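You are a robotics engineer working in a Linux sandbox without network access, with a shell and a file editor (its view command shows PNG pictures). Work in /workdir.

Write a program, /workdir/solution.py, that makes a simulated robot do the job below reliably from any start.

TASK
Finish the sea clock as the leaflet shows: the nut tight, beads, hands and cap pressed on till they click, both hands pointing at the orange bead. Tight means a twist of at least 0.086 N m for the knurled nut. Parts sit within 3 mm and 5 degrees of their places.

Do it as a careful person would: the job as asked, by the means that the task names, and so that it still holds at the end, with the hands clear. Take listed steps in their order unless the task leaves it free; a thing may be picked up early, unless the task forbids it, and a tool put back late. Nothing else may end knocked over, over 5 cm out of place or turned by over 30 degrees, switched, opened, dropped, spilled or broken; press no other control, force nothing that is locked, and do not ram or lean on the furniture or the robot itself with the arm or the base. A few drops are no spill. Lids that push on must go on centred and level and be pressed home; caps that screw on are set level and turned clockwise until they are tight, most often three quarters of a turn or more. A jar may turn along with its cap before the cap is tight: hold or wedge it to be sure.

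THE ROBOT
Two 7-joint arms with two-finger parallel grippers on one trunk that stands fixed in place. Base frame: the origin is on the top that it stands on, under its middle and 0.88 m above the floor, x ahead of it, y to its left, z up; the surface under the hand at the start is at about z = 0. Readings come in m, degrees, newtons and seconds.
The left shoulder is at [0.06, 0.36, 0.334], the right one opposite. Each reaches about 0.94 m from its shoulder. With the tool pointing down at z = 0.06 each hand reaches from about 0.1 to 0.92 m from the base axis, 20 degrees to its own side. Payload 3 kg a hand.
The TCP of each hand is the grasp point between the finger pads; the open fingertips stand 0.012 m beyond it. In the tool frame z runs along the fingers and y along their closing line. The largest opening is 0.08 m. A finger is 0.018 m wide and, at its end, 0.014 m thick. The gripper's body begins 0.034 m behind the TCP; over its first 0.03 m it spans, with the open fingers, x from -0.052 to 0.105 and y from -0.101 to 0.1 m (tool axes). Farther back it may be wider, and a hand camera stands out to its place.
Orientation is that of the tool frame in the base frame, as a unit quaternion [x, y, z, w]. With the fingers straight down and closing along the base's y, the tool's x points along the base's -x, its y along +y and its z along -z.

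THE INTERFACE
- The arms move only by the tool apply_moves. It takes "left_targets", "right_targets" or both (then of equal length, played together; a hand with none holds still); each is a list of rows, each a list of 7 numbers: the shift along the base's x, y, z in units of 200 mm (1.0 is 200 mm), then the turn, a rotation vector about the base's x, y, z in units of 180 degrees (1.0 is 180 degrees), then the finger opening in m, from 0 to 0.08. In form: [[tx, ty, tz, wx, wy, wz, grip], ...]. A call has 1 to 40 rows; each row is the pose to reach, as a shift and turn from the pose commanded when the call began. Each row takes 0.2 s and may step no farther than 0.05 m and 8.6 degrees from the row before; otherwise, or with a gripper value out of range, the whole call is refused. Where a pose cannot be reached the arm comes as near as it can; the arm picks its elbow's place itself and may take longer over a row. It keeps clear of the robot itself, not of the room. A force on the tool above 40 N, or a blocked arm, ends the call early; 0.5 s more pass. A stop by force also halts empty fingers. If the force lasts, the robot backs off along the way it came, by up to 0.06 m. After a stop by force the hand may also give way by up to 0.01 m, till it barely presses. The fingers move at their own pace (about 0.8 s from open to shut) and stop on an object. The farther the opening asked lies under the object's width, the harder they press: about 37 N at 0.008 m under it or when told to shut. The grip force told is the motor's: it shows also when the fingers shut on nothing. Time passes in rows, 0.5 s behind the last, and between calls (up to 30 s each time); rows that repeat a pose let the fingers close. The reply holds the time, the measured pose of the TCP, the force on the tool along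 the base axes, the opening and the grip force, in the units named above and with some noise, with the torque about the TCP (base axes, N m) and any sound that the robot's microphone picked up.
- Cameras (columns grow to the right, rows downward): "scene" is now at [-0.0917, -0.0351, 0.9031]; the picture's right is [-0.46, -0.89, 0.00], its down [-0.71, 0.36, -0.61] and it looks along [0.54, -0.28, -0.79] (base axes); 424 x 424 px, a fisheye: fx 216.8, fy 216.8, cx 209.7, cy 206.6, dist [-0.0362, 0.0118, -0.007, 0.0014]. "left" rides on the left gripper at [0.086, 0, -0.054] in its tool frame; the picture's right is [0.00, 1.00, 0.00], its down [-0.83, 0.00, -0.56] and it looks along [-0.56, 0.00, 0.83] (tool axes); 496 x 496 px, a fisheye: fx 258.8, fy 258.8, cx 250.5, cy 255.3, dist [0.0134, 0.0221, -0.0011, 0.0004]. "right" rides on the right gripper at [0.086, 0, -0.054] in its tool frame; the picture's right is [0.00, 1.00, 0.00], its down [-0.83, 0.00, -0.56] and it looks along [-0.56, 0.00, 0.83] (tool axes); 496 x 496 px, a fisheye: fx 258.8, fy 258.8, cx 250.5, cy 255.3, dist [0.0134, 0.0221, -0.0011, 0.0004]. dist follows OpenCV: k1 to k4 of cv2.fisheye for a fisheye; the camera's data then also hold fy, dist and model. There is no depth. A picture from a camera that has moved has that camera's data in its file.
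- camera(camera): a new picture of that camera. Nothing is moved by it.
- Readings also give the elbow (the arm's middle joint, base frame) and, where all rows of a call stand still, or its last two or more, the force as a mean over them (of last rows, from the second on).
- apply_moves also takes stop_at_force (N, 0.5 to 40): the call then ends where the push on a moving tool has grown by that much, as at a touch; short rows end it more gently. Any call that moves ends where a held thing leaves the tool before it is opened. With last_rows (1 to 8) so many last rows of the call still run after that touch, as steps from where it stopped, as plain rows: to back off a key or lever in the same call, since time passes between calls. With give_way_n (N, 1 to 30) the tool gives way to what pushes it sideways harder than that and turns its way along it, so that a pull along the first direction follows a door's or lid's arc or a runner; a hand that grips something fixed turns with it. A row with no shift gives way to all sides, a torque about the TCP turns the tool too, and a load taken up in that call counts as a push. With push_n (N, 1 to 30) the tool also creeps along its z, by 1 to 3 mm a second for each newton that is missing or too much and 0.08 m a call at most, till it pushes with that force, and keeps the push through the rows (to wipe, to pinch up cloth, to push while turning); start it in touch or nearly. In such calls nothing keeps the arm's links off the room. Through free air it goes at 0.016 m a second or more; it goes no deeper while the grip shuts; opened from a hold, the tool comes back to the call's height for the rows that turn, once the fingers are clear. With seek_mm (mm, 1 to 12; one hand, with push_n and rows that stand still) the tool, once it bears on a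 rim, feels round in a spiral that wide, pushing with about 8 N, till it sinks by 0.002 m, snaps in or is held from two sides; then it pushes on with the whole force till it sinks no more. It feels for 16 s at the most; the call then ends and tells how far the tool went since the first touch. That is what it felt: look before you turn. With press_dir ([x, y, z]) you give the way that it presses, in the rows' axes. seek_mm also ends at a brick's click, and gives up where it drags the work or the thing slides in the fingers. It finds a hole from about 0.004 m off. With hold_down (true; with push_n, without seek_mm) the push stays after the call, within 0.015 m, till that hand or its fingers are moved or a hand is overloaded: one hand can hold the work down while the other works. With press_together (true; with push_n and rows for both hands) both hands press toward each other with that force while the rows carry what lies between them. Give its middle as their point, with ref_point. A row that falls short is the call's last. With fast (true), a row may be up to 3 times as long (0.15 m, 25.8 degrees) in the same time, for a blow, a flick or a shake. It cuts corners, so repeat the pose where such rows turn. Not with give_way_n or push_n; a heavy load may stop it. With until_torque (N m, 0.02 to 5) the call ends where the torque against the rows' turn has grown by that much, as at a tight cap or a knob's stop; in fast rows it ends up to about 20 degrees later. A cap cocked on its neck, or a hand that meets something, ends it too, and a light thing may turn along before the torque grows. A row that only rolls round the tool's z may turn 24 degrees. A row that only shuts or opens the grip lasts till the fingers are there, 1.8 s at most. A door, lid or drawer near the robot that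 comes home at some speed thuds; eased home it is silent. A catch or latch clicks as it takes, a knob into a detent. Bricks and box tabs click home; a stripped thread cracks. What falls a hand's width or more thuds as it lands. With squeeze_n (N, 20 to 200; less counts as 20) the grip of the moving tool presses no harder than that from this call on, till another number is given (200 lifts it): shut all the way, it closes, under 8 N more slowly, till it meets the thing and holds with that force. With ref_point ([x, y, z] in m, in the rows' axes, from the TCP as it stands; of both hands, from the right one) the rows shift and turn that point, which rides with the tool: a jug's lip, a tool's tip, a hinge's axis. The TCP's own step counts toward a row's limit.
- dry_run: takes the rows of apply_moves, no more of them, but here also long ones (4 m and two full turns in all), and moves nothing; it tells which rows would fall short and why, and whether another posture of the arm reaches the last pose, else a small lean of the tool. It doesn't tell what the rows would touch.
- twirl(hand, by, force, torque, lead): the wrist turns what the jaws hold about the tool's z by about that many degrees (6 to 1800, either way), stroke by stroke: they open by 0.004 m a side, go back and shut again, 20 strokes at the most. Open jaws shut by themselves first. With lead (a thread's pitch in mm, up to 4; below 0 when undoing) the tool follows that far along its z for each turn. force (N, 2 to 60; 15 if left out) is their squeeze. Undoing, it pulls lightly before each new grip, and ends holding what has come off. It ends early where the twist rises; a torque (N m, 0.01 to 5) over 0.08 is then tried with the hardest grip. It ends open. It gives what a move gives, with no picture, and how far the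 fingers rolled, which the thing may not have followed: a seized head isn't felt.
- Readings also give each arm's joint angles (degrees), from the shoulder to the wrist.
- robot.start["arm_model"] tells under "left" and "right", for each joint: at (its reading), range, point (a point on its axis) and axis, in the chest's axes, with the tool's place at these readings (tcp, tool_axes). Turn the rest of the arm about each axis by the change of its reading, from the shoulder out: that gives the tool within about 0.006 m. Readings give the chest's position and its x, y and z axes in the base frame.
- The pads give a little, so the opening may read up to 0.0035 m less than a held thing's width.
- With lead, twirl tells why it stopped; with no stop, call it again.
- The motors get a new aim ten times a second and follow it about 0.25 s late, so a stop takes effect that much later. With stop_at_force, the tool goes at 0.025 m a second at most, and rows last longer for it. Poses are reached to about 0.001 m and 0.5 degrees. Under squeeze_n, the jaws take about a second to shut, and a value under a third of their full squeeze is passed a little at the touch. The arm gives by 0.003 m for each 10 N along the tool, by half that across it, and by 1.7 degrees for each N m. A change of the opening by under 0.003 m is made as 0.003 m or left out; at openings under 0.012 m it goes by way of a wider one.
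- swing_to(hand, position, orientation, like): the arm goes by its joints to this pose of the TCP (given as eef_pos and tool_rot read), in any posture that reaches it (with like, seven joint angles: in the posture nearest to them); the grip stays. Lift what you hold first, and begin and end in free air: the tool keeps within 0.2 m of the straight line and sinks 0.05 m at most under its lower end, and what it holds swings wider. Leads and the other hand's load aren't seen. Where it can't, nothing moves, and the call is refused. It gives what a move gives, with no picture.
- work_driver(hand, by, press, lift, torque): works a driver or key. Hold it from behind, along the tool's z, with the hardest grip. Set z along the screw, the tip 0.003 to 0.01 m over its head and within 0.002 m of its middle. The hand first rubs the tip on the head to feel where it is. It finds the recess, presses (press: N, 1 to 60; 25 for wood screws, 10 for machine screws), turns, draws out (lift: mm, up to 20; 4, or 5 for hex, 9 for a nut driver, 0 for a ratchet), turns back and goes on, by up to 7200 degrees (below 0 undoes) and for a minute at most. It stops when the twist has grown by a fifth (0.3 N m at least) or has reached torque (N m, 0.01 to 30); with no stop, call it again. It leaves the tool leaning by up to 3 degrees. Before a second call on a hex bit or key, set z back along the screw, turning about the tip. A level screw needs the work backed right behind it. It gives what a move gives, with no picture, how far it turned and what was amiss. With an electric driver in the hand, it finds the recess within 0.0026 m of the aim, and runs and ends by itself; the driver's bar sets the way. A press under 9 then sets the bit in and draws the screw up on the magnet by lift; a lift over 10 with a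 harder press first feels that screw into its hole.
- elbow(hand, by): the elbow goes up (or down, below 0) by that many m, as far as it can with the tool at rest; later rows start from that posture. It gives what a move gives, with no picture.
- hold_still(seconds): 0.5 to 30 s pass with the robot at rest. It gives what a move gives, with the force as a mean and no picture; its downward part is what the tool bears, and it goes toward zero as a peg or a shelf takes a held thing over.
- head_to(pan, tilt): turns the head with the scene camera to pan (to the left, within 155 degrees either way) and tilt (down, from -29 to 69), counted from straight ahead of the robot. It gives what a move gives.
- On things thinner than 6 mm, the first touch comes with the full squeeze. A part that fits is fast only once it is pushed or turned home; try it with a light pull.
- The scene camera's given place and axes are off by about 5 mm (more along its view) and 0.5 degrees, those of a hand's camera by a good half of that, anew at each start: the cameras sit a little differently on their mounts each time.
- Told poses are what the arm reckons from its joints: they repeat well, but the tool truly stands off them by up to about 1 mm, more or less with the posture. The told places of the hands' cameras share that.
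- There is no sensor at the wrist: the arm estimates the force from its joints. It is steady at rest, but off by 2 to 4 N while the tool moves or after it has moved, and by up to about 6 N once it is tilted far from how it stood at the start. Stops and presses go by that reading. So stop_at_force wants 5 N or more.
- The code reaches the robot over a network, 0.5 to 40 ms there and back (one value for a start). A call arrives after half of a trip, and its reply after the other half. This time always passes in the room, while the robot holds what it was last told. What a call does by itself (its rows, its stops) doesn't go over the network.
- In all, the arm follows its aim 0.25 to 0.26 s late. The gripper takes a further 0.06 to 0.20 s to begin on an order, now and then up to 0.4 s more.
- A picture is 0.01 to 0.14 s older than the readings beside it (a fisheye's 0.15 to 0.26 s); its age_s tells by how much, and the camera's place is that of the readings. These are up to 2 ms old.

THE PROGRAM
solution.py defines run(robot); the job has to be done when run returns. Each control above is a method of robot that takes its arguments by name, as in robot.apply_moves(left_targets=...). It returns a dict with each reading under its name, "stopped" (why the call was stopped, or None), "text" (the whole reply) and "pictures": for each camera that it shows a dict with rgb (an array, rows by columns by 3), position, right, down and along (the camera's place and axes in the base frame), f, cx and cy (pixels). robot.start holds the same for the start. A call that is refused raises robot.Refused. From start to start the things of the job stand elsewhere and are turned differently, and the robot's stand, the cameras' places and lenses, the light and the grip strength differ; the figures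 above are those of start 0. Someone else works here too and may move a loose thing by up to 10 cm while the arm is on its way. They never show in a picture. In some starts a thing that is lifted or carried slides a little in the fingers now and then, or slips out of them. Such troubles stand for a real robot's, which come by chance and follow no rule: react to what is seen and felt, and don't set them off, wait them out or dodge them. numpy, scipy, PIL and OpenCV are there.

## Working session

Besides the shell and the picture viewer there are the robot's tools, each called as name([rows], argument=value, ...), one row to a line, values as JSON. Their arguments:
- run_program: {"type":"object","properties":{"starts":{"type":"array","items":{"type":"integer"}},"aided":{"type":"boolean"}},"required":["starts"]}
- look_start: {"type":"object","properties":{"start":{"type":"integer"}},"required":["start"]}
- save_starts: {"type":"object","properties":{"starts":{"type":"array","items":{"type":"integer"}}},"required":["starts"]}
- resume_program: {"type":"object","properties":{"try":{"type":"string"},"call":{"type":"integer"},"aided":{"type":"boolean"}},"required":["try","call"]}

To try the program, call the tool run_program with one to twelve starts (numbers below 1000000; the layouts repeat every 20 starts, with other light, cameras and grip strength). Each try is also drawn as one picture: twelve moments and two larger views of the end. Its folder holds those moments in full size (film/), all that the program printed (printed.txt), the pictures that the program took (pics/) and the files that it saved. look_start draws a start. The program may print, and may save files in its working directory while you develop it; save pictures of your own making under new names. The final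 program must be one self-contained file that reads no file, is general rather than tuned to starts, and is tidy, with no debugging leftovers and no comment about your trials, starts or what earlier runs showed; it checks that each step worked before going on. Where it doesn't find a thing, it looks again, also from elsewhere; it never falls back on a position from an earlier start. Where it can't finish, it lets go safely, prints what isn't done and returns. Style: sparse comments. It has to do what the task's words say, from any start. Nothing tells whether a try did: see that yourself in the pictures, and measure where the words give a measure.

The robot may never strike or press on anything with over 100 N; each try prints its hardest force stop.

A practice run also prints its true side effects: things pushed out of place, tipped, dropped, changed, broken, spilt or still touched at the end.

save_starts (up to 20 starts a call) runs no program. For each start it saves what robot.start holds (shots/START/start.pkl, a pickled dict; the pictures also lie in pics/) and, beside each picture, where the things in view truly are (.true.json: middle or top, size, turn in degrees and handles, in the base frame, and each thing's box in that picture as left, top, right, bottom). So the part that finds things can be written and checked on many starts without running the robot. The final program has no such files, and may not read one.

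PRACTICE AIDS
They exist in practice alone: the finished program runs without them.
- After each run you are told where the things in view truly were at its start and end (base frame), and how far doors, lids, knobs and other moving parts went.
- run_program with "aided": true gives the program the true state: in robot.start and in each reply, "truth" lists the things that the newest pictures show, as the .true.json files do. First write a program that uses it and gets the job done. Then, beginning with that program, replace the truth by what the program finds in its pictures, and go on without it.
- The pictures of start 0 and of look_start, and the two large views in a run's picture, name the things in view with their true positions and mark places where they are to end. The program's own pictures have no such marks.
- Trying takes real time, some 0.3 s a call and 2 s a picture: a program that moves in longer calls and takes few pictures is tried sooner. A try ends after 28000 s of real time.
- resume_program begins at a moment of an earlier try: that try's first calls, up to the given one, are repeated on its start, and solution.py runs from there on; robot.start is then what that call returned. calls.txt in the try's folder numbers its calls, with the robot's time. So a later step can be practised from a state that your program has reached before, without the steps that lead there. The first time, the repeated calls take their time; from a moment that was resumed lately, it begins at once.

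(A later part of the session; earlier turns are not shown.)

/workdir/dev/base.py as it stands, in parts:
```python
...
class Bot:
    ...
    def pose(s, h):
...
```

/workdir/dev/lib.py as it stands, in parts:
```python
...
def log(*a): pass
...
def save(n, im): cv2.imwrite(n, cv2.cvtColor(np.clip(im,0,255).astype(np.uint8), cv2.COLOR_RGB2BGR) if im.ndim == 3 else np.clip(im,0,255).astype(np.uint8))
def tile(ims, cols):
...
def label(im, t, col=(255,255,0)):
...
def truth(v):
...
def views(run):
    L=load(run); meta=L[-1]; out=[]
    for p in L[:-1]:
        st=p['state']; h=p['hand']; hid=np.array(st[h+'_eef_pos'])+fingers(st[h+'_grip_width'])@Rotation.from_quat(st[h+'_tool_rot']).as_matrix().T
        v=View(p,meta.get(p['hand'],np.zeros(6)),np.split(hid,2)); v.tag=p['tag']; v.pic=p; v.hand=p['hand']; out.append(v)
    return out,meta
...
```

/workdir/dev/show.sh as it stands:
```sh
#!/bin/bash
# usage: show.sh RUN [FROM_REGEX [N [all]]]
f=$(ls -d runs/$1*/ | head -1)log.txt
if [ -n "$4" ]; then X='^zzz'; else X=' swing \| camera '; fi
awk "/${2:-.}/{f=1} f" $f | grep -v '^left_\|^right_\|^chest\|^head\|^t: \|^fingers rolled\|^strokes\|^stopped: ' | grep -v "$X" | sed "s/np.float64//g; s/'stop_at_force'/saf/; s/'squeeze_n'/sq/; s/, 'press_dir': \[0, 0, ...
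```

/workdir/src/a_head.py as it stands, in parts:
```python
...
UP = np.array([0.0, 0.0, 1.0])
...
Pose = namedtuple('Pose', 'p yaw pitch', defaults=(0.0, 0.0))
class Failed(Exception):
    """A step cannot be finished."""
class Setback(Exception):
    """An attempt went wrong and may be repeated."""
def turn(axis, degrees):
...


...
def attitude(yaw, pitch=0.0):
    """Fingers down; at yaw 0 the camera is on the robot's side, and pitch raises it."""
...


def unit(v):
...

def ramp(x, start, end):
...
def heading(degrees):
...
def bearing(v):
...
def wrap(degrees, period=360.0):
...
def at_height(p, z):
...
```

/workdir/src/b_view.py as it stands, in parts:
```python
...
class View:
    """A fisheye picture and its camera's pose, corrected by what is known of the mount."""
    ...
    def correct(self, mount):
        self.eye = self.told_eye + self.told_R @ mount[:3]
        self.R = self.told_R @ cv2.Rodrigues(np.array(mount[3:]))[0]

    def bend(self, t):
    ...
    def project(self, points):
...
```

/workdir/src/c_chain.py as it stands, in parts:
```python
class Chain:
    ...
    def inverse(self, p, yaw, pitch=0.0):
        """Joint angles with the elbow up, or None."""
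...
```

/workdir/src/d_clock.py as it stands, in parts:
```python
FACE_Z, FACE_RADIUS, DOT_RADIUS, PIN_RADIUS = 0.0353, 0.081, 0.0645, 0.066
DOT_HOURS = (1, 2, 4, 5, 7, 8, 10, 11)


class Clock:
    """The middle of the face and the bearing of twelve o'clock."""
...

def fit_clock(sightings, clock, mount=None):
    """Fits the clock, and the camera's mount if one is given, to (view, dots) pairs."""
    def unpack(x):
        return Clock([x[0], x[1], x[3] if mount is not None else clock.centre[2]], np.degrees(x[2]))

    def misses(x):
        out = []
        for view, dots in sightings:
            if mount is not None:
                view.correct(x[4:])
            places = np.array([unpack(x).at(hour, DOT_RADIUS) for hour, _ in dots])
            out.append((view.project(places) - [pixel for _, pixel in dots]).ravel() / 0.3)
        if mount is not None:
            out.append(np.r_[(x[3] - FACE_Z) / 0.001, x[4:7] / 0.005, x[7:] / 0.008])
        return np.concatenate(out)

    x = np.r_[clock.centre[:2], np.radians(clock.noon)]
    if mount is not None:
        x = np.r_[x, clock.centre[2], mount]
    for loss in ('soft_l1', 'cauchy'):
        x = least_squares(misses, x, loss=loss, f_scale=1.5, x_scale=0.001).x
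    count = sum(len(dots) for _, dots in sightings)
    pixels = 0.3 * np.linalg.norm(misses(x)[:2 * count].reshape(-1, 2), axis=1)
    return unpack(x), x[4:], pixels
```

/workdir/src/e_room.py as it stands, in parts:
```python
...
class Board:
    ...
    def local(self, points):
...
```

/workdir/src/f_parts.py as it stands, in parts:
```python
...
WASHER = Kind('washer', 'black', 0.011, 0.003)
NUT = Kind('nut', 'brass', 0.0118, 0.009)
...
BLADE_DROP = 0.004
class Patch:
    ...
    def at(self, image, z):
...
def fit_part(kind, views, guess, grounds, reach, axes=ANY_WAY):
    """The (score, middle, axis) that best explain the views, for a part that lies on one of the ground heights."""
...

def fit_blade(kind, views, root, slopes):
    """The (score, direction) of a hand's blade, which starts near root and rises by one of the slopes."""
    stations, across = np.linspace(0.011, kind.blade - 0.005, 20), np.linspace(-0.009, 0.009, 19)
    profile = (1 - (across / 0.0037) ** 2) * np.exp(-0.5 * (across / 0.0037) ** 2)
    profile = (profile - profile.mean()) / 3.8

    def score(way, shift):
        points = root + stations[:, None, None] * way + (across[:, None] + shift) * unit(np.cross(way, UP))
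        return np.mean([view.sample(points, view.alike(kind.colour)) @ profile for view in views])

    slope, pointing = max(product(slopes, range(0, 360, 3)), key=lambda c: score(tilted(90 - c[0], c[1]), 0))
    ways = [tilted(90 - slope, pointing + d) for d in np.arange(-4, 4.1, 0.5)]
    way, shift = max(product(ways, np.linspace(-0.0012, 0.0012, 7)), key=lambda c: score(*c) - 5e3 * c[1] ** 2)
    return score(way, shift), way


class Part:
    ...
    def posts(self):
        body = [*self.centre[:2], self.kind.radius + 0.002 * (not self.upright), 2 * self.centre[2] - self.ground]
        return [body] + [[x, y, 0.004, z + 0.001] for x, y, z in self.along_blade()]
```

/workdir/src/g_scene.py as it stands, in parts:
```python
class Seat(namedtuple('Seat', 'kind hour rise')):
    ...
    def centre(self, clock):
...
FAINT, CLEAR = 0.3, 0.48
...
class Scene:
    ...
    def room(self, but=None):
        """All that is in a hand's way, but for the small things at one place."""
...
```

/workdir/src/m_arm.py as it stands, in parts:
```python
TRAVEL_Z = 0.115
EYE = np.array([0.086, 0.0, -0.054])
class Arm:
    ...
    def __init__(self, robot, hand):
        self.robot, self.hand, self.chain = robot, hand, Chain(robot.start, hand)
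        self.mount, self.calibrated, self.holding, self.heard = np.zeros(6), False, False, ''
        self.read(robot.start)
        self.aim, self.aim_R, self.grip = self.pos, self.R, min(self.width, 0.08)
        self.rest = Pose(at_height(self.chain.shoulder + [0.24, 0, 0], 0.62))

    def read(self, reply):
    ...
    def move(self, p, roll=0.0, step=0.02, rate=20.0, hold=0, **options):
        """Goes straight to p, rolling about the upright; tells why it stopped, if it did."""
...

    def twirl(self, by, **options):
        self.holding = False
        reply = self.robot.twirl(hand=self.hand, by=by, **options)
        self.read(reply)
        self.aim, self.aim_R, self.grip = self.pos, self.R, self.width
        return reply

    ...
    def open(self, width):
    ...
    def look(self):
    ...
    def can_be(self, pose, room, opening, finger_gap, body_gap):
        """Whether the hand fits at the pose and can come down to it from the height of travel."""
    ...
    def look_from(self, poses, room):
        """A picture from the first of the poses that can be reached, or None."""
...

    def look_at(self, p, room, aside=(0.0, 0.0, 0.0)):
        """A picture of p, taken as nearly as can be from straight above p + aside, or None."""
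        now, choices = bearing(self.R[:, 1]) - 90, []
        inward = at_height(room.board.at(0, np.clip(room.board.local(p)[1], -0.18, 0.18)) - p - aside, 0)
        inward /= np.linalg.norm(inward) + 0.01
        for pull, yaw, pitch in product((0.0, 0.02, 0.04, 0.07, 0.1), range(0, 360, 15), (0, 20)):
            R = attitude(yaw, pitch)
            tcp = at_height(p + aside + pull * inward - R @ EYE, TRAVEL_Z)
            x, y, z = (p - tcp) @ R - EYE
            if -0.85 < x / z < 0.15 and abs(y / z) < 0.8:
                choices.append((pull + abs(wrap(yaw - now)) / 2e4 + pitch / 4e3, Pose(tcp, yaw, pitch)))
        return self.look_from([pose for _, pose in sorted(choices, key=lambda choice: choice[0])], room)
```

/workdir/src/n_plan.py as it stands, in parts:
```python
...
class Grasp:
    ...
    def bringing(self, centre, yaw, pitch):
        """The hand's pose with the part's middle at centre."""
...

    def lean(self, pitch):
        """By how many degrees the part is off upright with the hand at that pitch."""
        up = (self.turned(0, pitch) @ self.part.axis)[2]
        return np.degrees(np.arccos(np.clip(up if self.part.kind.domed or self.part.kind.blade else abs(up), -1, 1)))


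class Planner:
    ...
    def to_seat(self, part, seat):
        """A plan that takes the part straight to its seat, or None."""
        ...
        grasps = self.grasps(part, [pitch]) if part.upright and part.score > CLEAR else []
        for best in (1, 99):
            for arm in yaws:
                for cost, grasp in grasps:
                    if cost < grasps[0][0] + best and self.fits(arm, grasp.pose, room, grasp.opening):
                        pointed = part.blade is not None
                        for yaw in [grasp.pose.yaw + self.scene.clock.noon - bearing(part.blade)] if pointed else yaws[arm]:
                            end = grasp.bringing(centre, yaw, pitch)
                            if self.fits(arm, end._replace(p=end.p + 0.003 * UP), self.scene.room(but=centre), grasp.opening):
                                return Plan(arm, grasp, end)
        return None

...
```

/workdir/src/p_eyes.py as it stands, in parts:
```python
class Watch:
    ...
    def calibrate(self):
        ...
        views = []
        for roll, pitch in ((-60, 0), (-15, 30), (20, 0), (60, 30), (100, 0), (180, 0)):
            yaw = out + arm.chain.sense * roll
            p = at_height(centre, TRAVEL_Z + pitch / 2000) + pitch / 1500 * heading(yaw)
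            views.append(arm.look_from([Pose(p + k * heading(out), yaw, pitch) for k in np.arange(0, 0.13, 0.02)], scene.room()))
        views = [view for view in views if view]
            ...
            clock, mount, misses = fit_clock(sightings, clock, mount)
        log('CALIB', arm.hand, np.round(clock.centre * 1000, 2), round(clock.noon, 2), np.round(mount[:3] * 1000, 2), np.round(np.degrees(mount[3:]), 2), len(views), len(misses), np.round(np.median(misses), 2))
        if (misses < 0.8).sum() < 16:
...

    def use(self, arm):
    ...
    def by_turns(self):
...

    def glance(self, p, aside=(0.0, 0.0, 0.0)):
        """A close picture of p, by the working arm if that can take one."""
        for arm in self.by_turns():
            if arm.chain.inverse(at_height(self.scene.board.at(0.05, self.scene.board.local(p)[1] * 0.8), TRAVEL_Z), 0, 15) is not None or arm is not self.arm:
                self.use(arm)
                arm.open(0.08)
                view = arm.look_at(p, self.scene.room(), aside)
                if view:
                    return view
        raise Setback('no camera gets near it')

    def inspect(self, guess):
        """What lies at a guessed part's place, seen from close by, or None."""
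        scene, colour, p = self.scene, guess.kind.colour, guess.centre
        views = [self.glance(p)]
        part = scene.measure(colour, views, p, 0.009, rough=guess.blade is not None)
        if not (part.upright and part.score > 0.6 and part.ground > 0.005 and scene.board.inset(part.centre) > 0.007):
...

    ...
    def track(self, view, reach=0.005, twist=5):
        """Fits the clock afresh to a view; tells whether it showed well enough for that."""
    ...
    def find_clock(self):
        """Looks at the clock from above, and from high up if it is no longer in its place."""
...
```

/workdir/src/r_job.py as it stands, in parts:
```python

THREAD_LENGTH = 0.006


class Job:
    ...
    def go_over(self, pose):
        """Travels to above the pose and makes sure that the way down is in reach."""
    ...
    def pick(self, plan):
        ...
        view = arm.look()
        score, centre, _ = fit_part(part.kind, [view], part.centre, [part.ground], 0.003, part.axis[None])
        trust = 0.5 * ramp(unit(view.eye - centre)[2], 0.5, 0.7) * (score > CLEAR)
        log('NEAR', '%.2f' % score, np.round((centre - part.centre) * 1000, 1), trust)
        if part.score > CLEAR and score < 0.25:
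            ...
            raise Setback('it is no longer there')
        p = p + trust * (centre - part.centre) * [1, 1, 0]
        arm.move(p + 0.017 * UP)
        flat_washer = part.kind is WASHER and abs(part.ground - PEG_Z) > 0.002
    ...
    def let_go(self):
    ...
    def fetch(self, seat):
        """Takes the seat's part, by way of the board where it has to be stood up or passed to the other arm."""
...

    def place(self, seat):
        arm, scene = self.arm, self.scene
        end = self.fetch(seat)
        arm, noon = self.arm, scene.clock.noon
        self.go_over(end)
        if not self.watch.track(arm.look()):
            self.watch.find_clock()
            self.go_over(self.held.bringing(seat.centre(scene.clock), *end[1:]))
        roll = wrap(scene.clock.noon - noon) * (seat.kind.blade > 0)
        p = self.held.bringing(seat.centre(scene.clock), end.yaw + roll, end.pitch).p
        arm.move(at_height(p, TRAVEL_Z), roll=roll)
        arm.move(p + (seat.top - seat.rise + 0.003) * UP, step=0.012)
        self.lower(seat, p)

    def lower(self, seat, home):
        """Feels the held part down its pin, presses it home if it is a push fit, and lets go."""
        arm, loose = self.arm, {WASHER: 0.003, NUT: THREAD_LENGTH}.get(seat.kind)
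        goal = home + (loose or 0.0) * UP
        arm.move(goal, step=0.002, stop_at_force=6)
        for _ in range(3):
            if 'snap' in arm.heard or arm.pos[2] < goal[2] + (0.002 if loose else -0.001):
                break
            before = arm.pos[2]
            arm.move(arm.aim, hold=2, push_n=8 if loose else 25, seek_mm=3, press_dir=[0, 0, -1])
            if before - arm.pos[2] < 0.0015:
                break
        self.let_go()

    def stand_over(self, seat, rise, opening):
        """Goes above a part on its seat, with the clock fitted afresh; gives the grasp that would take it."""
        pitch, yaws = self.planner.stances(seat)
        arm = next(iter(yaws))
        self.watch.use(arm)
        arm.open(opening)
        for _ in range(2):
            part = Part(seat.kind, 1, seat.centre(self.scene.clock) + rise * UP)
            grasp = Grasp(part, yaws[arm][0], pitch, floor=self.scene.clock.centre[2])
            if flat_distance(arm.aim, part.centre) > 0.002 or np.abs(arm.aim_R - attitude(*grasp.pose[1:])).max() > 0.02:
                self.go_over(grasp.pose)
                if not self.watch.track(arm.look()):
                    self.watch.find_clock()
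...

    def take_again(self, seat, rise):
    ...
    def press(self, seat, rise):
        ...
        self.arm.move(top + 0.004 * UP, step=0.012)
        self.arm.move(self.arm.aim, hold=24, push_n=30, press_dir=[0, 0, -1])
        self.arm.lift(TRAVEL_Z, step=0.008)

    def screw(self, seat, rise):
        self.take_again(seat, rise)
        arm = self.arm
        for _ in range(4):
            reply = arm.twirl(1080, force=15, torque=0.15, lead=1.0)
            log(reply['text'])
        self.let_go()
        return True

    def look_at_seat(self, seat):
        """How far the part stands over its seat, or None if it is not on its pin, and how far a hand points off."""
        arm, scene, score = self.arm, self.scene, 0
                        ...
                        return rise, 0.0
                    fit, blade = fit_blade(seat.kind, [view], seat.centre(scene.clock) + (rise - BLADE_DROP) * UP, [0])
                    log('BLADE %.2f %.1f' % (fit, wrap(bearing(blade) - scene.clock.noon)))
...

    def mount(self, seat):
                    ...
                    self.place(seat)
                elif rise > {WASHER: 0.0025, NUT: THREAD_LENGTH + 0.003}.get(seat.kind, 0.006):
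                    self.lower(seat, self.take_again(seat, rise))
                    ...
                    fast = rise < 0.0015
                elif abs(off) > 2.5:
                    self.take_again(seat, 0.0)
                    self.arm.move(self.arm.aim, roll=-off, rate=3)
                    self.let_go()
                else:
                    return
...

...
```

```bash
cd /workdir && python - <<'E'
def sub(p, old, new, n=1):
    s=open(p).read()
    assert s.count(old)>=1, (p, old)
    open(p,'w').write(s.replace(old,new))
def between(p, a, b, new):
    s=open(p).read(); i=s.index(a); j=s.index(b,i) if b else len(s)
    open(p,'w').write(s[:i]+new+s[j:])
sub('src/b_view.py','''        self.eye = self.told_eye + self.told_R @ mount[:3]
        self.R = self.told_R @ cv2.Rodrigues(np.array(mount[3:]))[0]
''','''        """The mount holds the camera's shift and turn on the hand, and the error in the arm's height."""
        self.eye = self.told_eye + self.told_R @ mount[:3] + mount[6] * UP
        self.R = self.told_R @ cv2.Rodrigues(np.array(mount[3:6]))[0]
''')
between('src/d_clock.py','def fit_clock(',None,'''def fit_clock(sightings, clock, mount=()):
    """Fits the clock, and the camera's mount if one is given, to (view, dots) pairs; also gives the misses in pixels."""
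    def unpack(x):
        return Clock([x[0], x[1], FACE_Z], np.degrees(x[2]))

    def misses(x):
        out = []
        for view, dots in sightings:
            if len(mount):
                view.correct(x[3:])
            places = np.array([unpack(x).at(hour, DOT_RADIUS) for hour, _ in dots])
            out.append((view.project(places) - [pixel for _, pixel in dots]).ravel() / 0.3)
        return np.concatenate(out + [x[3:] / MOUNT_SPREAD[:len(mount)]])

    x = np.r_[clock.centre[:2], np.radians(clock.noon), mount]
    for loss in ('soft_l1', 'cauchy'):
        x = least_squares(misses, x, loss=loss, f_scale=1.5, x_scale=0.001).x
    pixels = misses(x)[:2 * sum(len(dots) for _, dots in sightings)].reshape(-1, 2)
    return unpack(x), x[3:], 0.3 * np.linalg.norm(pixels, axis=1)
''')
sub('src/d_clock.py','DOT_HOURS = (1, 2, 4, 5, 7, 8, 10, 11)\n','DOT_HOURS = (1, 2, 4, 5, 7, 8, 10, 11)\nMOUNT_SPREAD = np.array([0.002] * 3 + [0.003] * 3 + [0.0004])\n')
sub('src/m_arm.py','np.zeros(6), False','np.zeros(7), False')
sub('dev/lib.py',"v=View(p,meta.get(p['hand'],np.zeros(6)),","v=View(p,np.r_[meta.get(p['hand'],np.zeros(6)),0][:7],")
sub('src/p_eyes.py','''        for roll, pitch in ((-60, 0), (-15, 30), (20, 0), (60, 30), (100, 0), (180, 0)):
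            yaw = out + arm.chain.sense * roll
            p = at_height(centre, TRAVEL_Z + pitch / 2000) + pitch / 1500 * heading(yaw)
''','''        for roll, pitch, side in ((-60, 0, 0), (-15, 30, 0), (-5, 0, 1), (5, 0, -1), (60, 30, 0), (100, 0, 0), (180, 0, 0)):
            yaw = out + arm.chain.sense * roll
            p = at_height(centre, TRAVEL_Z + pitch / 2000) + pitch / 1500 * heading(yaw) + 0.06 * side * heading(yaw + 90)
''')
sub('src/p_eyes.py',"np.round(np.degrees(mount[3:]), 2), len(views)","np.round(np.degrees(mount[3:6]), 2), np.round(mount[6] * 1000, 2), len(views)")
between('src/p_eyes.py','    def glance(','    def inspect(','''    def glance(self, p, aside=(0.0, 0.0, 0.0)):
        """A close picture of p, if possible by an arm that can also work there."""
        def handy(arm):
            out = bearing(p - arm.chain.shoulder)
            return all(arm.chain.inverse(at_height(p, z), out) is not None for z in (p[2], TRAVEL_Z))

        for arm in sorted(self.by_turns(), key=handy, reverse=True):
            if any(arm.can_be(pose, self.scene.room(), 0.08, 0.014, 0.014) for pose in arm.lookouts(p, self.scene.board, aside)):
                self.use(arm)
                arm.open(0.08)
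                view = arm.look_at(p, self.scene.room(), aside)
                if view:
                    return view
        raise Setback('no camera gets near it')

''')
between('src/m_arm.py','    def look_at(',None,'''    def lookouts(self, p, board, aside):
        """Poses that show p, those with the camera straight above p + aside first."""
        now, choices = bearing(self.R[:, 1]) - 90, []
        inward = at_height(board.at(0, np.clip(board.local(p)[1], -0.18, 0.18)) - p - aside, 0)
        inward /= np.linalg.norm(inward) + 0.01
        for pull, yaw, pitch in product((0.0, 0.02, 0.04, 0.07, 0.1), range(0, 360, 15), (0, 20)):
            R = attitude(yaw, pitch)
            tcp = at_height(p + aside + pull * inward - R @ EYE, TRAVEL_Z)
            x, y, z = (p - tcp) @ R - EYE
            if -0.85 < x / z < 0.15 and abs(y / z) < 0.8:
                choices.append((pull + abs(wrap(yaw - now)) / 2e4 + pitch / 4e3, Pose(tcp, yaw, pitch)))
        return [pose for _, pose in sorted(choices, key=lambda choice: choice[0])]

    def look_at(self, p, room, aside=(0.0, 0.0, 0.0)):
        return self.look_from(self.lookouts(p, room.board, aside), room)
''')
sub('src/f_parts.py','def fit_blade(kind, views, root, slopes):','def fit_blade(kind, views, root, slopes=(0,), pointings=range(0, 360, 3)):')
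sub('src/f_parts.py','product(slopes, range(0, 360, 3))','product(slopes, pointings)')
sub('src/f_parts.py','[[x, y, 0.004, z + 0.001] for','[[x, y, 0.004, z + 0.003] for')
sub('src/n_plan.py','''    def lean(self, pitch):''','''    def carried(self, arm):
        """Where the part's middle is in that arm's hand."""
        return arm.aim + arm.aim_R @ attitude(*self.pose[1:]).T @ (self.part.centre - self.pose.p)

    def lean(self, pitch):''')
sub('src/n_plan.py','''        for best in (1, 99):
''','''        pointed = part.blade is not None
        if pointed:
            grasps = [(cost, grasp) for cost, grasp in grasps if heading(grasp.pose.yaw) @ part.blade < -0.4]
        for best in (1, 99):
''')
sub('src/n_plan.py','''                        pointed = part.blade is not None
''','')
sub('src/r_job.py','''        score, centre, _ = fit_part(part.kind, [view], part.centre, [part.ground], 0.003, part.axis[None])
        trust = 0.5 * ramp(unit(view.eye - centre)[2], 0.5, 0.7) * (score > CLEAR)
''','''        score, centre, _ = fit_part(part.kind, [view], part.centre, [part.ground], 0.004, part.axis[None])
        trust = np.array([0.5 * ramp(unit(view.eye - centre)[2], 0.5, 0.7), 1, 0]) * (score > CLEAR)
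''')
sub('src/r_job.py','''        p = p + trust * (centre - part.centre) * [1, 1, 0]
''','''        axes = turn(UP, grasp.pose.yaw)
        p = p + axes @ (trust * ((centre - part.centre) @ axes))
''')
sub('src/r_job.py',"np.round((centre - part.centre) * 1000, 1), trust)","np.round((centre - part.centre) @ turn(UP, grasp.pose.yaw) * 1000, 1), np.round(trust, 1))")
between('src/r_job.py','    def place(','    def stand_over(','''    def place(self, seat):
        end, scene = self.fetch(seat), self.scene
        self.go_over(end)
        if not self.watch.track(self.arm.look()):
            self.watch.find_clock()
            self.go_over(self.held.bringing(seat.centre(scene.clock), *end[1:]))
        if seat.kind.blade:
            self.point_blade(seat, 60)
        home = self.arm.aim + seat.centre(scene.clock) - self.held.carried(self.arm)
        self.arm.move(at_height(home, TRAVEL_Z))
        self.arm.move(home + (seat.top - seat.rise + 0.003) * UP, step=0.012)
        self.lower(seat, home)

    def point_blade(self, seat, reach):
        """Rolls the held hand about its hub until the blade points at twelve o'clock."""
        arm = self.arm
        for _ in range(3):
            view, hub = arm.look(), self.held.carried(arm)
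            self.watch.track(view)
            noon = self.scene.clock.noon
            score, blade = fit_blade(seat.kind, [view], hub - BLADE_DROP * UP, [0], noon + np.arange(-reach, reach, 3))
            off = wrap(bearing(blade) - noon)
            log('POINT %.2f %.1f' % (score, off))
            if score < 0.4:
                raise Setback('its blade does not show')
            if abs(off) > 0.5:
                arm.move(hub + turn(UP, -off) @ (arm.aim - hub), roll=-off, rate=5)
            if abs(off) < 3:
                return
        raise Setback('it does not follow the fingers')

    def lower(self, seat, home):
        """Feels the held part down its pin, presses it home if it is a push fit, and lets go."""
        arm, loose = self.arm, home[2] + LOOSE.get(seat.kind, 0.004)
        arm.move(at_height(home, loose), step=0.002, stop_at_force=6)
        for _ in range(2):
            if arm.pos[2] > loose + 0.002:
                arm.push(8, seek_mm=3)
        if seat.kind not in LOOSE and arm.pos[2] < loose + 0.002:
            if seat.kind.blade and 'snap' not in arm.heard:
                self.point_blade(seat, 15)
            for force in (14, 28):
                if 'snap' not in arm.heard:
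                    arm.push(force)
        self.let_go()

''')
sub('src/m_arm.py','''    def twirl(self''','''    def push(self, force, **options):
        self.move(self.aim, hold=9, push_n=force, press_dir=[0, 0, -1], **options)

    def twirl(self''')
sub('src/r_job.py',"        self.arm.move(self.arm.aim, hold=24, push_n=30, press_dir=[0, 0, -1])\n","        self.arm.push(30)\n")
between('src/r_job.py','    def screw(','    def look_at_seat(','''    def screw(self, seat, rise):
        """Runs the nut down its thread and tightens it; tells whether it took the twist."""
        self.take_again(seat, rise)
        for _ in range(5):
            if self.arm.twirl(900, torque=0.06)['stopped']:
                break
        tight = 'torque' in (self.arm.twirl(24, torque=TWIST)['stopped'] or '')
        self.let_go()
        return tight

''')
sub('src/m_arm.py','''    def twirl(self, by, **options):
        self.holding = False
        reply = self.robot.twirl(hand=self.hand, by=by, **options)
''','''    def twirl(self, by, torque):
        self.holding = False
        reply = self.robot.twirl(hand=self.hand, by=by, torque=torque, force=15, lead=1.0)
''')
sub('src/r_job.py','THREAD_LENGTH = 0.006\n','LOOSE = {WASHER: 0.003, NUT: 0.006}\nTWIST = 0.14\n')
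sub('src/r_job.py','{WASHER: 0.0025, NUT: THREAD_LENGTH + 0.003}','{WASHER: 0.0025, NUT: 0.009}')
sub('src/r_job.py','''                elif abs(off) > 2.5:
                    self.take_again(seat, 0.0)
                    self.arm.move(self.arm.aim, roll=-off, rate=3)
                    self.let_go()
''','''                elif abs(off) > 4.5:
                    raise Failed(f'it points {off:.0f} degrees off')
''')
sub('src/r_job.py',"+ (rise - BLADE_DROP) * UP, [0])","+ (rise - BLADE_DROP) * UP)")
E
cat > dev/ed.py <<'E'
def sub(p, old, new):
    s=open(p).read()
    assert s.count(old)>=1, (p, old)
    open(p,'w').write(s.replace(old,new))
def between(p, a, b, new):
    s=open(p).read(); i=s.index(a); j=s.index(b,i) if b else len(s)
    open(p,'w').write(s[:i]+new+s[j:])
E
./build.sh
```

```text
(no output)
```

run_program(starts=[7], aided=true)

```text
start 7: the program ran to its end; ended at 658 s after 344 calls; force stops 1, the hardest at 40 N; side effects: none; picture: runs/032_start7/film.png
truly, at the start (base frame, m): clock face middle [0.248, -0.003, 0.041], turned -92.0 degrees; washer middle [0.318, 0.129, 0.019], turned -92.0 degrees; knurled nut middle [0.254, 0.147, 0.014], turned -66.0 degrees; short hand middle [0.228, -0.124, 0.014], turned 98.0 degrees; long hand middle [0.28, -0.19, 0.014], turned -92.0 degrees; spindle cap middle [0.224, -0.23, 0.015], turned -71.0 degrees; orange hour bead middle [0.301, 0.271, 0.015], turned -101.0 degrees; white hour bead middle [0.31, 0.187, 0.015], turned -103.0 degrees; white hour bead middle [0.196, 0.285, 0.015], turned 169.0 degrees; white hour bead middle [0.215, 0.247, 0.015], turned -38.0 degrees; resin stirrer head middle [0.396, 0.45, 0.299], slid to 0.0 (shut 0.0, open 0.11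); resin stirrer paddle middle [0.348, 0.45, 0.184], turned to 0.0 degrees (shut 0.0, open 360.0); resin stirrer plug middle [0.673, 0.35, 0.24], turned -90.0 degrees; sea clock leaflet middle [0.51, -0.067, 0.133], turned -88.0 degrees; ink bottle middle [0.567, -0.252, 0.578], turned -100.0 degrees; paint shaker plug middle [0.673, 0.15, 0.24], turned -90.0 degrees
truly, at the end (base frame, m): clock face middle [0.248, -0.005, 0.041], turned -93.0 degrees; knurled nut middle [0.248, -0.005, 0.042], turned -65.0 degrees; short hand middle [0.267, -0.004, 0.052], turned -86.0 degrees; long hand middle [0.28, -0.19, 0.014], turned -92.0 degrees; spindle cap middle [0.224, -0.229, 0.015], turned -71.0 degrees; orange hour bead middle [0.314, -0.008, 0.041], turned -44.0 degrees; white hour bead middle [0.182, -0.002, 0.041], turned -134.0 degrees; white hour bead middle [0.251, 0.061, 0.041], turned 46.0 degrees; white hour bead middle [0.245, -0.071, 0.041], turned 98.0 degrees; clock making board middle [0.245, -0.003, 0.011], turned -92.0 degrees; sea clock leaflet middle [0.51, -0.067, 0.133], turned -88.0 degrees; ink bottle middle [0.565, -0.397, 0.578], turned -108.0 degrees; ink bottle middle [0.568, -0.35, 0.578], turned -110.0 degrees; ink bottle middle [0.569, -0.304, 0.578], turned -58.0 degrees; ink bottle middle [0.567, -0.445, 0.578], turned -112.0 degrees; ink bottle middle [0.567, -0.252, 0.578], turned -100.0 degrees
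truly, parts that move: resin stirrer head slides from 0 (shut) to 110 (open) mm: 0 at the start, 0 to 0 on the way, 0 at the end; resin stirrer paddle turns from 0 (shut) to 360 (open) degrees: 0 at the start, 0 to 0 on the way, 0 at the end; resin stirrer power switch turns from 0 (shut) to 40 (open) degrees: -0 at the start, -0 to -0 on the way, -0 at the end; paint shaker rubber cup slides from 0 (shut) to 4 (open) mm: -0 at the start, -0 to -0 on the way, -0 at the end; resin bench first stack first drawer slides from 0 (shut) to 380 (open) mm: 0 at the start, 0 to 0 on the way, 0 at the end; ultraviolet lamp tray slides from 0 (shut) to 130 (open) mm: 0 at the start, 0 to 0 on the way, 0 at the end; ultraviolet lamp start button slides from 0 (shut) to 3 (open) mm: -0 at the start, -0 to -0 on the way, -0 at the end
nut: it is no longer there
FAILED short hand it points 6 degrees off
```

```bash
cd /workdir; dev/show.sh 032 CALIB 400 | grep -v "^    \|^#[0-9]* [lr] t.* w [0-9.]*  *$" | cut -c1-200
```

```text
CALIB right [248.78  -3.08  35.3 ] -2.34 [-1.07  1.11  1.11] [-0.02 -0.08  0.09] -0.85 7 49 0.29
========= washer
CALIB left [248.34  -3.98  35.3 ] -2.29 [-0.12 -0.17 -0.74] [ 0.08 -0.19  0.03] -0.57 7 50 0.23
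SCAN 
INSPECT washer [317. 129.  19.] 0.64 -> washer 0.81 [317.7,128.1,18.5] T0
PICK left washer 0.81 [317.7,128.1,18.5] T0 [317.7 128.1  27.5] (0.0,0) END [248.3  -4.   45.8] (0,0)
NEAR 0.77 [ 0.1  0.1 -0. ] [0.5 1.  0. ]
#81 l t108 [317.8,128.3,27.3] y-0.1 p0.0 F [0.4,0.7,0.0] Tz 0.09 w 30.2 {saf: 7} 
#82 l t109 [317.8,128.3,27.4] y-0.1 p0.0 F [0.5,0.7,0.2] Tz 0.11 w 22.1 {sq: 20} 
TRACK [248.19  -3.86  35.3 ] -2.31 [0.2 0.2 0.1 0.2 0.2 0.6 0.2 0.1]
#89 l t120 [248.5,-3.6,49.0] y-0.1 p0.0 F [-0.8,1.3,-0.7] Tz 0.23 w 22.1 {saf: 6} 
TRACK [248.18  -3.94  35.3 ] -2.32 [0.2 0.  0.1 0.2 0.1 0.6 0.1 0.1]
SEAT washer 0.74 1.2
========= nut
INSPECT nut [255. 146.  13.] 0.81 -> nut 0.66 [256.3,147.1,13.5] T0
PICK right nut 0.66 [256.3,147.1,13.5] T0 [256.3 147.1  24.5] (30.0,0) END [248.2  -3.9  53.8] (0,0)
NEAR 0.00 [-0.7  2.7 -0. ] [0. 0. 0.]
SETBACK nut it is no longer there
TRACK [249.26  -3.1   35.3 ] -2.26 [0.2 0.1 1.5 0.1 0.1]
SEAT nut 0.13 13.0
TRACK [248.6   -3.05  35.3 ] -2.3 [0.3 0.2 0.1 0.8 0.7 0.3 0.1]
SEAT nut 0.12 12.8
TRACK [249.25  -3.02  35.3 ] -2.3 [0.1 0.1 0.1 0.5 0.6 0.2 0.2]
SEAT nut 0.12 12.5
SCAN 
INSPECT nut [242. 235.  13.] 0.80 -> nut 0.68 [243.1,235.7,13.5] T0
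PICK right nut 0.68 [243.1,235.7,13.5] T0 [243.1 235.7  24.5] (0.0,0) END [249.2  -3.   53.8] (0,0)
NEAR 0.58 [-1.4  0.2 -0. ] [0.5 1.  0. ]
#158 r t203 [242.5,236.0,24.5] y0.0 p-0.0 F [-1.4,-1.3,0.8] Tz 0.09 w 33.4 {saf: 7} 
#159 r t204 [242.6,236.0,24.5] y0.0 p-0.0 F [-1.3,-1.5,0.8] Tz 0.11 w 22.0 {sq: 60} 
TRACK [248.36  -2.7   35.3 ] -2.4 [0.2 0.1 0.1 0.2 0.4 0.6 0.  0.1]
#166 r t216 [248.6,-3.2,59.2] y0.0 p-0.0 F [-0.7,-0.5,-4.2] Tz 0.14 w 22.0 {saf: 6} ['stopped in row 17 (right hand): the force on the tool changed by as much as was asked; the commanded pose now ']
TRACK [248.34  -2.54  35.3 ] -2.42 [0.2 0.2 0.2 0.7 0.4 0.1 0. ]
SEAT nut 0.68 5.1
#172 r t223 [247.6,-2.1,59.0] y0.0 p-0.0 F [1.3,0.3,1.3] Tz 0.07 w 33.0 {saf: 7} 
#173 r t224 [247.6,-2.2,59.0] y0.0 p0.1 F [1.7,0.0,1.3] Tz 0.09 w 22.0 {sq: 60} 
#174 twirl r t292 [248.0,-3.6,56.3] y-0.2 p0.7 F [1.3,0.5,-0.6] Tz -0.02 w 35.2 {'by': 900,'torque': 0.06,'force': 15,'lead': 1.0} ['fingers rolled: 900.0','strokes: 6']
#175 twirl r t362 [248.5,-4.4,53.0] y-0.2 p1.1 F [-1.1,-0.7,-2.1] Tz 0.03 w 35.2 {'by': 900,'torque': 0.06,'force': 15,'lead': 1.0} ['fingers rolled: 900.0','strokes: 6']
#176 twirl r t403 [248.2,-4.8,51.4] y68.6 p0.5 F [0.5,0.2,-0.4] Tz 0.0 w 35.2 {'by': 900,'torque': 0.06,'force': 15,'lead': 1.0} ['fingers rolled: 315.0','strokes: 4','stopped: the twist at the wrist 
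#177 twirl r t415 [248.1,-4.9,51.2] y48.2 p0.7 F [0.0,-0.2,-2.0] Tz 0.08 w 36.1 {'by': 24,'torque': 0.14,'force': 15,'lead': 1.0} ['fingers rolled: 9.0','strokes: 2','stopped: the twist at the wrist r
TRACK [248.24  -4.85  35.3 ] -2.53 [0.1 0.1 0.2 0.3 0.6 0.1 0.1]
SEAT nut 0.60 1.8
========= orange bead at 12 o'clock
#182 swing_to r REFUSED it found no way there; nothing moved [0.218 0.293 0.115]
INSPECT orange bead [301. 271.  15.] 0.72 -> orange bead 0.63 [301.1,270.9,15.2] T0
PICK right orange bead 0.63 [301.1,270.9,15.2] T0 [301.1 270.9  24.5] (-45.0,0) END [314.2  -7.8  50.8] (15,0)
NEAR 0.66 [0.1 0.1 0. ] [0.5 1.  0. ]
#200 r t451 [301.0,270.9,24.1] y-45.0 p-0.2 F [-0.2,-0.1,1.6] Tz 0.14 w 26.7 {saf: 7} 
#201 r t452 [300.9,270.9,24.2] y-45.0 p-0.1 F [-0.3,0.0,1.6] Tz 0.15 w 14.0 {sq: 60} 
TRACK [248.55  -4.71  35.3 ] -2.57 [0.3 0.2 0.1 0.1 0.7 0.1 0.2]
#208 r t461 [314.5,-7.3,54.9] y15.1 p0.1 F [-0.6,1.8,1.2] Tz 0.13 w 14.0 {saf: 6} 
#209 r t464 [315.2,-7.2,53.5] y14.9 p-0.1 F [-0.9,-0.9,13.7] Tz 0.14 w 14.0 {'push_n': 14} 
#210 r t466 [314.7,-7.1,48.7] y14.9 p-0.1 F [-5.6,-7.8,27.8] Tz 0.0 w 13.9 {'push_n': 28} ['heard: snap']
TRACK [248.82  -4.85  35.3 ] -2.7 [0.2 0.2 0.1 0.2 0.5 0.2 0.1]
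SEAT orange bead at 12 o'clock 1.02 -0.4
========= white bead at 3 o'clock
INSPECT white bead [215. 247.  15.] 0.86 -> white bead 0.91 [215.3,247.5,15.2] T0
PICK right white bead 0.91 [215.3,247.5,15.2] T0 [215.3 247.5  24.5] (105.0,0) END [245.7 -70.8  50.8] (-120,0)
#219 swing_to r REFUSED it found no way there; nothing moved [0.215 0.247 0.115]
NEAR 0.73 [1.  0.2 0. ] [0.5 1.  0. ]
#226 r t488 [214.5,247.6,24.3] y-255.0 p0.1 F [0.5,0.6,0.8] Tz 0.01 w 28.3 {saf: 7} 
#227 r t489 [214.6,247.7,24.4] y-255.0 p0.1 F [0.3,0.7,1.0] Tz -0.01 w 14.0 {sq: 60} 
TRACK [248.55  -5.37  35.3 ] -2.7 [0.1 0.2 0.5 0.1 0.3 0.1 0.1]
#235 r t501 [245.7,-71.2,55.0] y-120.0 p0.0 F [-1.0,-1.5,0.0] Tz 0.08 w 14.0 {saf: 6} 
#236 r t504 [245.5,-70.8,50.0] y-120.0 p0.0 F [-1.5,-4.1,12.9] Tz 0.02 w 14.0 {'push_n': 14} ['heard: snap']
TRACK [248.4   -5.62  35.3 ] -2.53 [0.3 0.1 0.2 0.2 0.6 0.1 0.2]
SEAT white bead at 3 o'clock 0.81 0.0
========= white bead at 6 o'clock
INSPECT white bead [310. 187.  15.] 0.77 -> white bead 1.02 [310.6,187.4,15.2] T0
PICK right white bead 1.02 [310.6,187.4,15.2] T0 [310.6 187.4  25.9] (-150.0,30) END [250.5 146.5  26.4] (90,30)
NEAR 0.79 [-0.4  0.2  0. ] [0.5 1.  0. ]
#249 r t521 [310.7,187.1,25.8] y-149.8 p29.7 F [-1.1,0.6,0.1] Tz 0.06 w 27.6 {saf: 7} 
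#250 r t522 [310.7,187.1,25.9] y-149.8 p29.7 F [-0.9,0.3,0.4] Tz 0.06 w 14.0 {sq: 60} 
#255 r t530 [250.1,147.1,26.9] y-270.0 p30.0 F [0.1,-0.1,0.4] Tz 0.18 w 14.0 {saf: 6} 
INSPECT white bead [251. 146.  16.] 2.00 -> white bead 0.98 [250.5,146.0,15.2] T0
PICK right white bead 0.98 [250.5,146.0,15.2] T0 [250.5 146.   24.5] (60.0,0) END [182.5  -2.7  50.8] (150,0)
NEAR 0.99 [-0.1 -0.1  0. ] [0.5 1.  0. ]
#267 r t544 [250.7,145.7,24.6] y60.0 p-0.1 F [1.2,0.1,0.9] Tz 0.1 w 28.3 {saf: 7} 
#268 r t545 [250.8,145.7,24.7] y60.0 p-0.1 F [1.3,0.3,1.3] Tz 0.09 w 13.9 {sq: 60} 
TRACK [248.26  -4.78  35.3 ] -2.58 [0.3 0.3 0.3 0.2 0.9 0.5 0.5]
#275 r t554 [182.7,-1.4,55.0] y-210.3 p-0.1 F [0.3,-1.2,0.3] Tz -0.04 w 13.9 {saf: 6} 
#276 r t557 [182.6,-1.8,50.4] y-210.3 p-0.3 F [-1.1,-4.7,15.4] Tz -0.05 w 13.9 {'push_n': 14} ['heard: snap']
TRACK [248.36  -4.76  35.3 ] -2.54 [0.3 0.1 0.1 0.3 0.8 0.2 0.2]
SEAT white bead at 6 o'clock 0.67 -0.8
========= white bead at 9 o'clock
INSPECT white bead [197. 285.  15.] 0.72 -> white bead 0.83 [196.7,285.1,15.2] T0
PICK right white bead 0.83 [196.7,285.1,15.2] T0 [199.7 285.1  24.5] (-180.0,0) END [249.8  58.6  50.8] (60,0)
#294 swing_to r REFUSED it found no way there; nothing moved [0.2   0.285 0.115]
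NEAR 0.70 [-0.2 -0.  -0. ] [0.5 1.  0. ]
#301 r t598 [199.4,285.4,24.9] y-180.0 p0.2 F [1.4,0.9,0.6] Tz 0.02 w 27.6 {saf: 7} 
#302 r t599 [200.3,285.4,24.9] y-180.0 p0.2 F [1.9,1.1,0.9] Tz -0.08 w 13.9 {sq: 60} 
TRACK [248.81  -4.62  35.3 ] -2.57 [0.3 0.3 0.2 0.4 0.6 0.1 0.2]
#309 r t609 [250.5,58.5,56.0] y60.1 p0.1 F [-1.0,-1.3,1.4] Tz -0.07 w 13.9 {saf: 6} ['stopped in row 5 (right hand): the force on the tool changed by as much as was asked; the commanded pose now l']
#310 r t611 [250.2,59.1,50.8] y60.1 p-0.1 F [-1.4,-5.4,13.6] Tz -0.08 w 13.9 {'push_n': 14} 
#311 r t612 [250.2,59.1,48.1] y60.3 p-0.2 F [0.0,-1.8,4.6] Tz -0.15 w 14.0 {'push_n': 28} ['heard: snap','stopped in row 3 (right hand): the force on the tool passed its limit at 40 N (the readings ar
TRACK [248.62  -4.73  35.3 ] -2.57 [0.3 0.3 0.1 0.5 0.4 0.1 0.2]
SEAT white bead at 9 o'clock 0.94 -0.1
========= short hand
INSPECT short hand [ 246. -120.   14.] 0.69 -> short hand 0.61 [246.7,-122.3,14.0] T0 pt -171.0
PICK left short hand 0.61 [246.7,-122.3,14.0] T0 pt -171.0 [ 246.7 -122.3   24.5] (-321.0,0) END [248.6  -4.7  62.8] ((-152.567859087936),0)
NEAR 0.38 [-1.2  0.7  0. ] [0. 0. 0.]
#329 l t635 [246.8,-122.2,24.4] y39.0 p-0.1 F [-0.2,1.4,-1.1] Tz 0.32 w 26.7 {saf: 7} 
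#330 l t636 [246.8,-122.3,24.5] y39.0 p-0.1 F [-0.2,1.5,-0.8] Tz 0.32 w 14.7 {sq: 60} 
TRACK [248.15  -5.93  35.3 ] -2.5 [0.2 0.2 0.2 0.5 0.4 0.1 0.1]
TRACK [248.01  -5.9   35.3 ] -2.57 [0.2 0.3 0.2 0.5 0.4 0.1 0.1]
POINT 0.99 -1.5
#340 l t651 [247.9,-6.2,71.4] y-151.0 p-0.2 F [-0.2,1.7,-0.4] Tz 0.22 w 14.3 {saf: 6} ['stopped in row 13 (left hand): the force on the tool changed by as much as was asked; the commanded pose now l']
#341 l t655 [248.0,-5.4,62.6] y-151.2 p-0.3 F [0.5,0.4,0.0] Tz 0.17 w 14.3 {'push_n': 8,'seek_mm': 3} ['the left tool went since the first touch: [-0.0001,0.0007,-0.0087]','heard: snap','stopped in ro
TRACK [247.87  -5.72  35.3 ] -2.49 [0.1 0.2 0.2 0.4 0.3 0.3 0.1 0.1]
SEAT short hand 0.57 -1.4
BLADE 0.99 6.5
```

```bash
cd /workdir && cat > /tmp/d1.py <<'E'
import sys; sys.path.insert(0,'/workdir/dev')
from lib import *
V,meta=views('032')
ims=[]
for k in range(len(V)-5,len(V)):
    v=V[k]
    T=[(t['name'],t['centre'],t['yaw'],t['size']) for t in truth(v.pic) if t['name'] in('short hand','clock face')]
    print(k,v.pic['n'],T)
    ims.append(label(cv2.resize(v.rgb[::-1,::-1][100:400,100:400],None,fx=1.6,fy=1.6,interpolation=cv2.INTER_CUBIC),k))
save('/tmp/o.png',tile(ims,3))
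E
python /tmp/d1.py; dev/show.sh 032 '========= short' 60 all | tail -32
```

```text
78 322 [('clock face', [0.248, -0.005, 0.041], -93.0, [0.164, 0.164, 0.064]), ('short hand', [0.228, -0.124, 0.014], 98.0, [0.016, 0.054, 0.01])]
79 327 [('clock face', [0.248, -0.005, 0.041], -93.0, [0.164, 0.164, 0.064]), ('short hand', [0.228, -0.124, 0.014], 98.0, [0.016, 0.054, 0.01])]
80 335 [('clock face', [0.248, -0.005, 0.041], -93.0, [0.164, 0.164, 0.064]), ('short hand', [0.268, -0.006, 0.105], -94.0, [0.016, 0.054, 0.01])]
81 336 [('clock face', [0.248, -0.005, 0.041], -93.0, [0.164, 0.164, 0.064]), ('short hand', [0.268, -0.006, 0.105], -94.0, [0.016, 0.054, 0.01])]
82 344 [('clock face', [0.248, -0.005, 0.041], -93.0, [0.164, 0.164, 0.064]), ('short hand', [0.267, -0.004, 0.052], -86.0, [0.016, 0.054, 0.01])]
#320 swing l t625 [354.9,3.7,256.0] y-0.2 p-0.1 F [0.4,0.6,-1.4] Tz 0.07 w 80.0  
#321 swing l t626 [332.2,-120.1,115.0] y-0.1 p0.1 F [0.3,1.4,-1.7] Tz 0.28 w 80.0  
#322 camera l 78 
INSPECT short hand [ 246. -120.   14.] 0.69 -> short hand 0.61 [246.7,-122.3,14.0] T0 pt -171.0
PICK left short hand 0.61 [246.7,-122.3,14.0] T0 pt -171.0 [ 246.7 -122.3   24.5] (-321.0,0) END [248.6  -4.7  62.8] ((-152.567859087936),0)
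#323 l t629 [332.3,-120.1,114.8] y-0.1 p0.1 F [0.4,1.4,-1.7] Tz 0.28 w 26.7  
#324 swing l t631 [246.6,-122.3,115.1] y39.3 p0.1 F [0.7,0.8,-1.6] Tz 0.17 w 26.7  
#326 l t632 [247.0,-122.5,60.6] y39.2 p0.2 F [1.2,0.4,-0.8] Tz 0.08 w 26.7  
#327 camera l 79 
NEAR 0.38 [-1.2  0.7  0. ] [0. 0. 0.]
#328 l t634 [246.8,-122.0,41.3] y39.0 p-0.0 F [0.4,0.4,-0.3] Tz 0.13 w 26.7  
#329 l t635 [246.8,-122.2,24.4] y39.0 p-0.1 F [-0.2,1.4,-1.1] Tz 0.32 w 26.7 {saf: 7} 
#330 l t636 [246.8,-122.3,24.5] y39.0 p-0.1 F [-0.2,1.5,-0.8] Tz 0.32 w 14.7 {sq: 60} 
#331 l t639 [246.5,-121.7,115.2] y39.0 p-0.1 F [1.4,1.0,-1.9] Tz 0.1 w 14.7  
#332 swing l t642 [250.8,-64.4,116.1] y-56.5 p0.2 F [0.8,1.2,-1.4] Tz 0.06 w 14.7  
#333 swing l t645 [248.2,-4.7,115.0] y-152.5 p-0.2 F [1.3,0.1,-1.2] Tz -0.02 w 14.7  
#335 camera l 80 
TRACK [248.15  -5.93  35.3 ] -2.5 [0.2 0.2 0.2 0.5 0.4 0.1 0.1]
#336 camera l 81 
TRACK [248.01  -5.9   35.3 ] -2.57 [0.2 0.3 0.2 0.5 0.4 0.1 0.1]
POINT 0.99 -1.5
#337 l t646 [248.3,-4.7,114.8] y-151.0 p-0.2 F [0.2,0.2,-1.1] Tz -0.03 w 14.7  
#338 l t647 [248.1,-5.7,114.9] y-151.0 p-0.2 F [0.5,0.5,-1.3] Tz 0.0 w 14.7  
#339 l t648 [248.3,-5.8,91.6] y-151.0 p-0.2 F [0.6,1.8,-0.4] Tz 0.17 w 14.7  
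#340 l t651 [247.9,-6.2,71.4] y-151.0 p-0.2 F [-0.2,1.7,-0.4] Tz 0.22 w 14.3 {saf: 6} ['stopped in row 13 (left hand): the force on the tool changed by as much as was asked; the commanded pose now l']
#341 l t655 [248.0,-5.4,62.6] y-151.2 p-0.3 F [0.5,0.4,0.0] Tz 0.17 w 14.3 {'push_n': 8,'seek_mm': 3} ['the left tool went since the first touch: [-0.0001,0.0007,-0.0087]','heard: snap','stopped in row 10 (left
#342 l t656 [247.9,-5.3,62.5] y-151.2 p-0.3 F [-0.2,0.3,-0.5] Tz 0.21 w 27.3  
#343 l t657 [247.7,-5.5,114.6] y-151.2 p-0.3 F [0.1,0.5,-1.5] Tz 0.25 w 27.3  
#344 camera l 82 
TRACK [247.87  -5.72  35.3 ] -2.49 [0.1 0.2 0.2 0.4 0.3 0.3 0.1 0.1]
SEAT short hand 0.57 -1.4
BLADE 0.99 6.5
```

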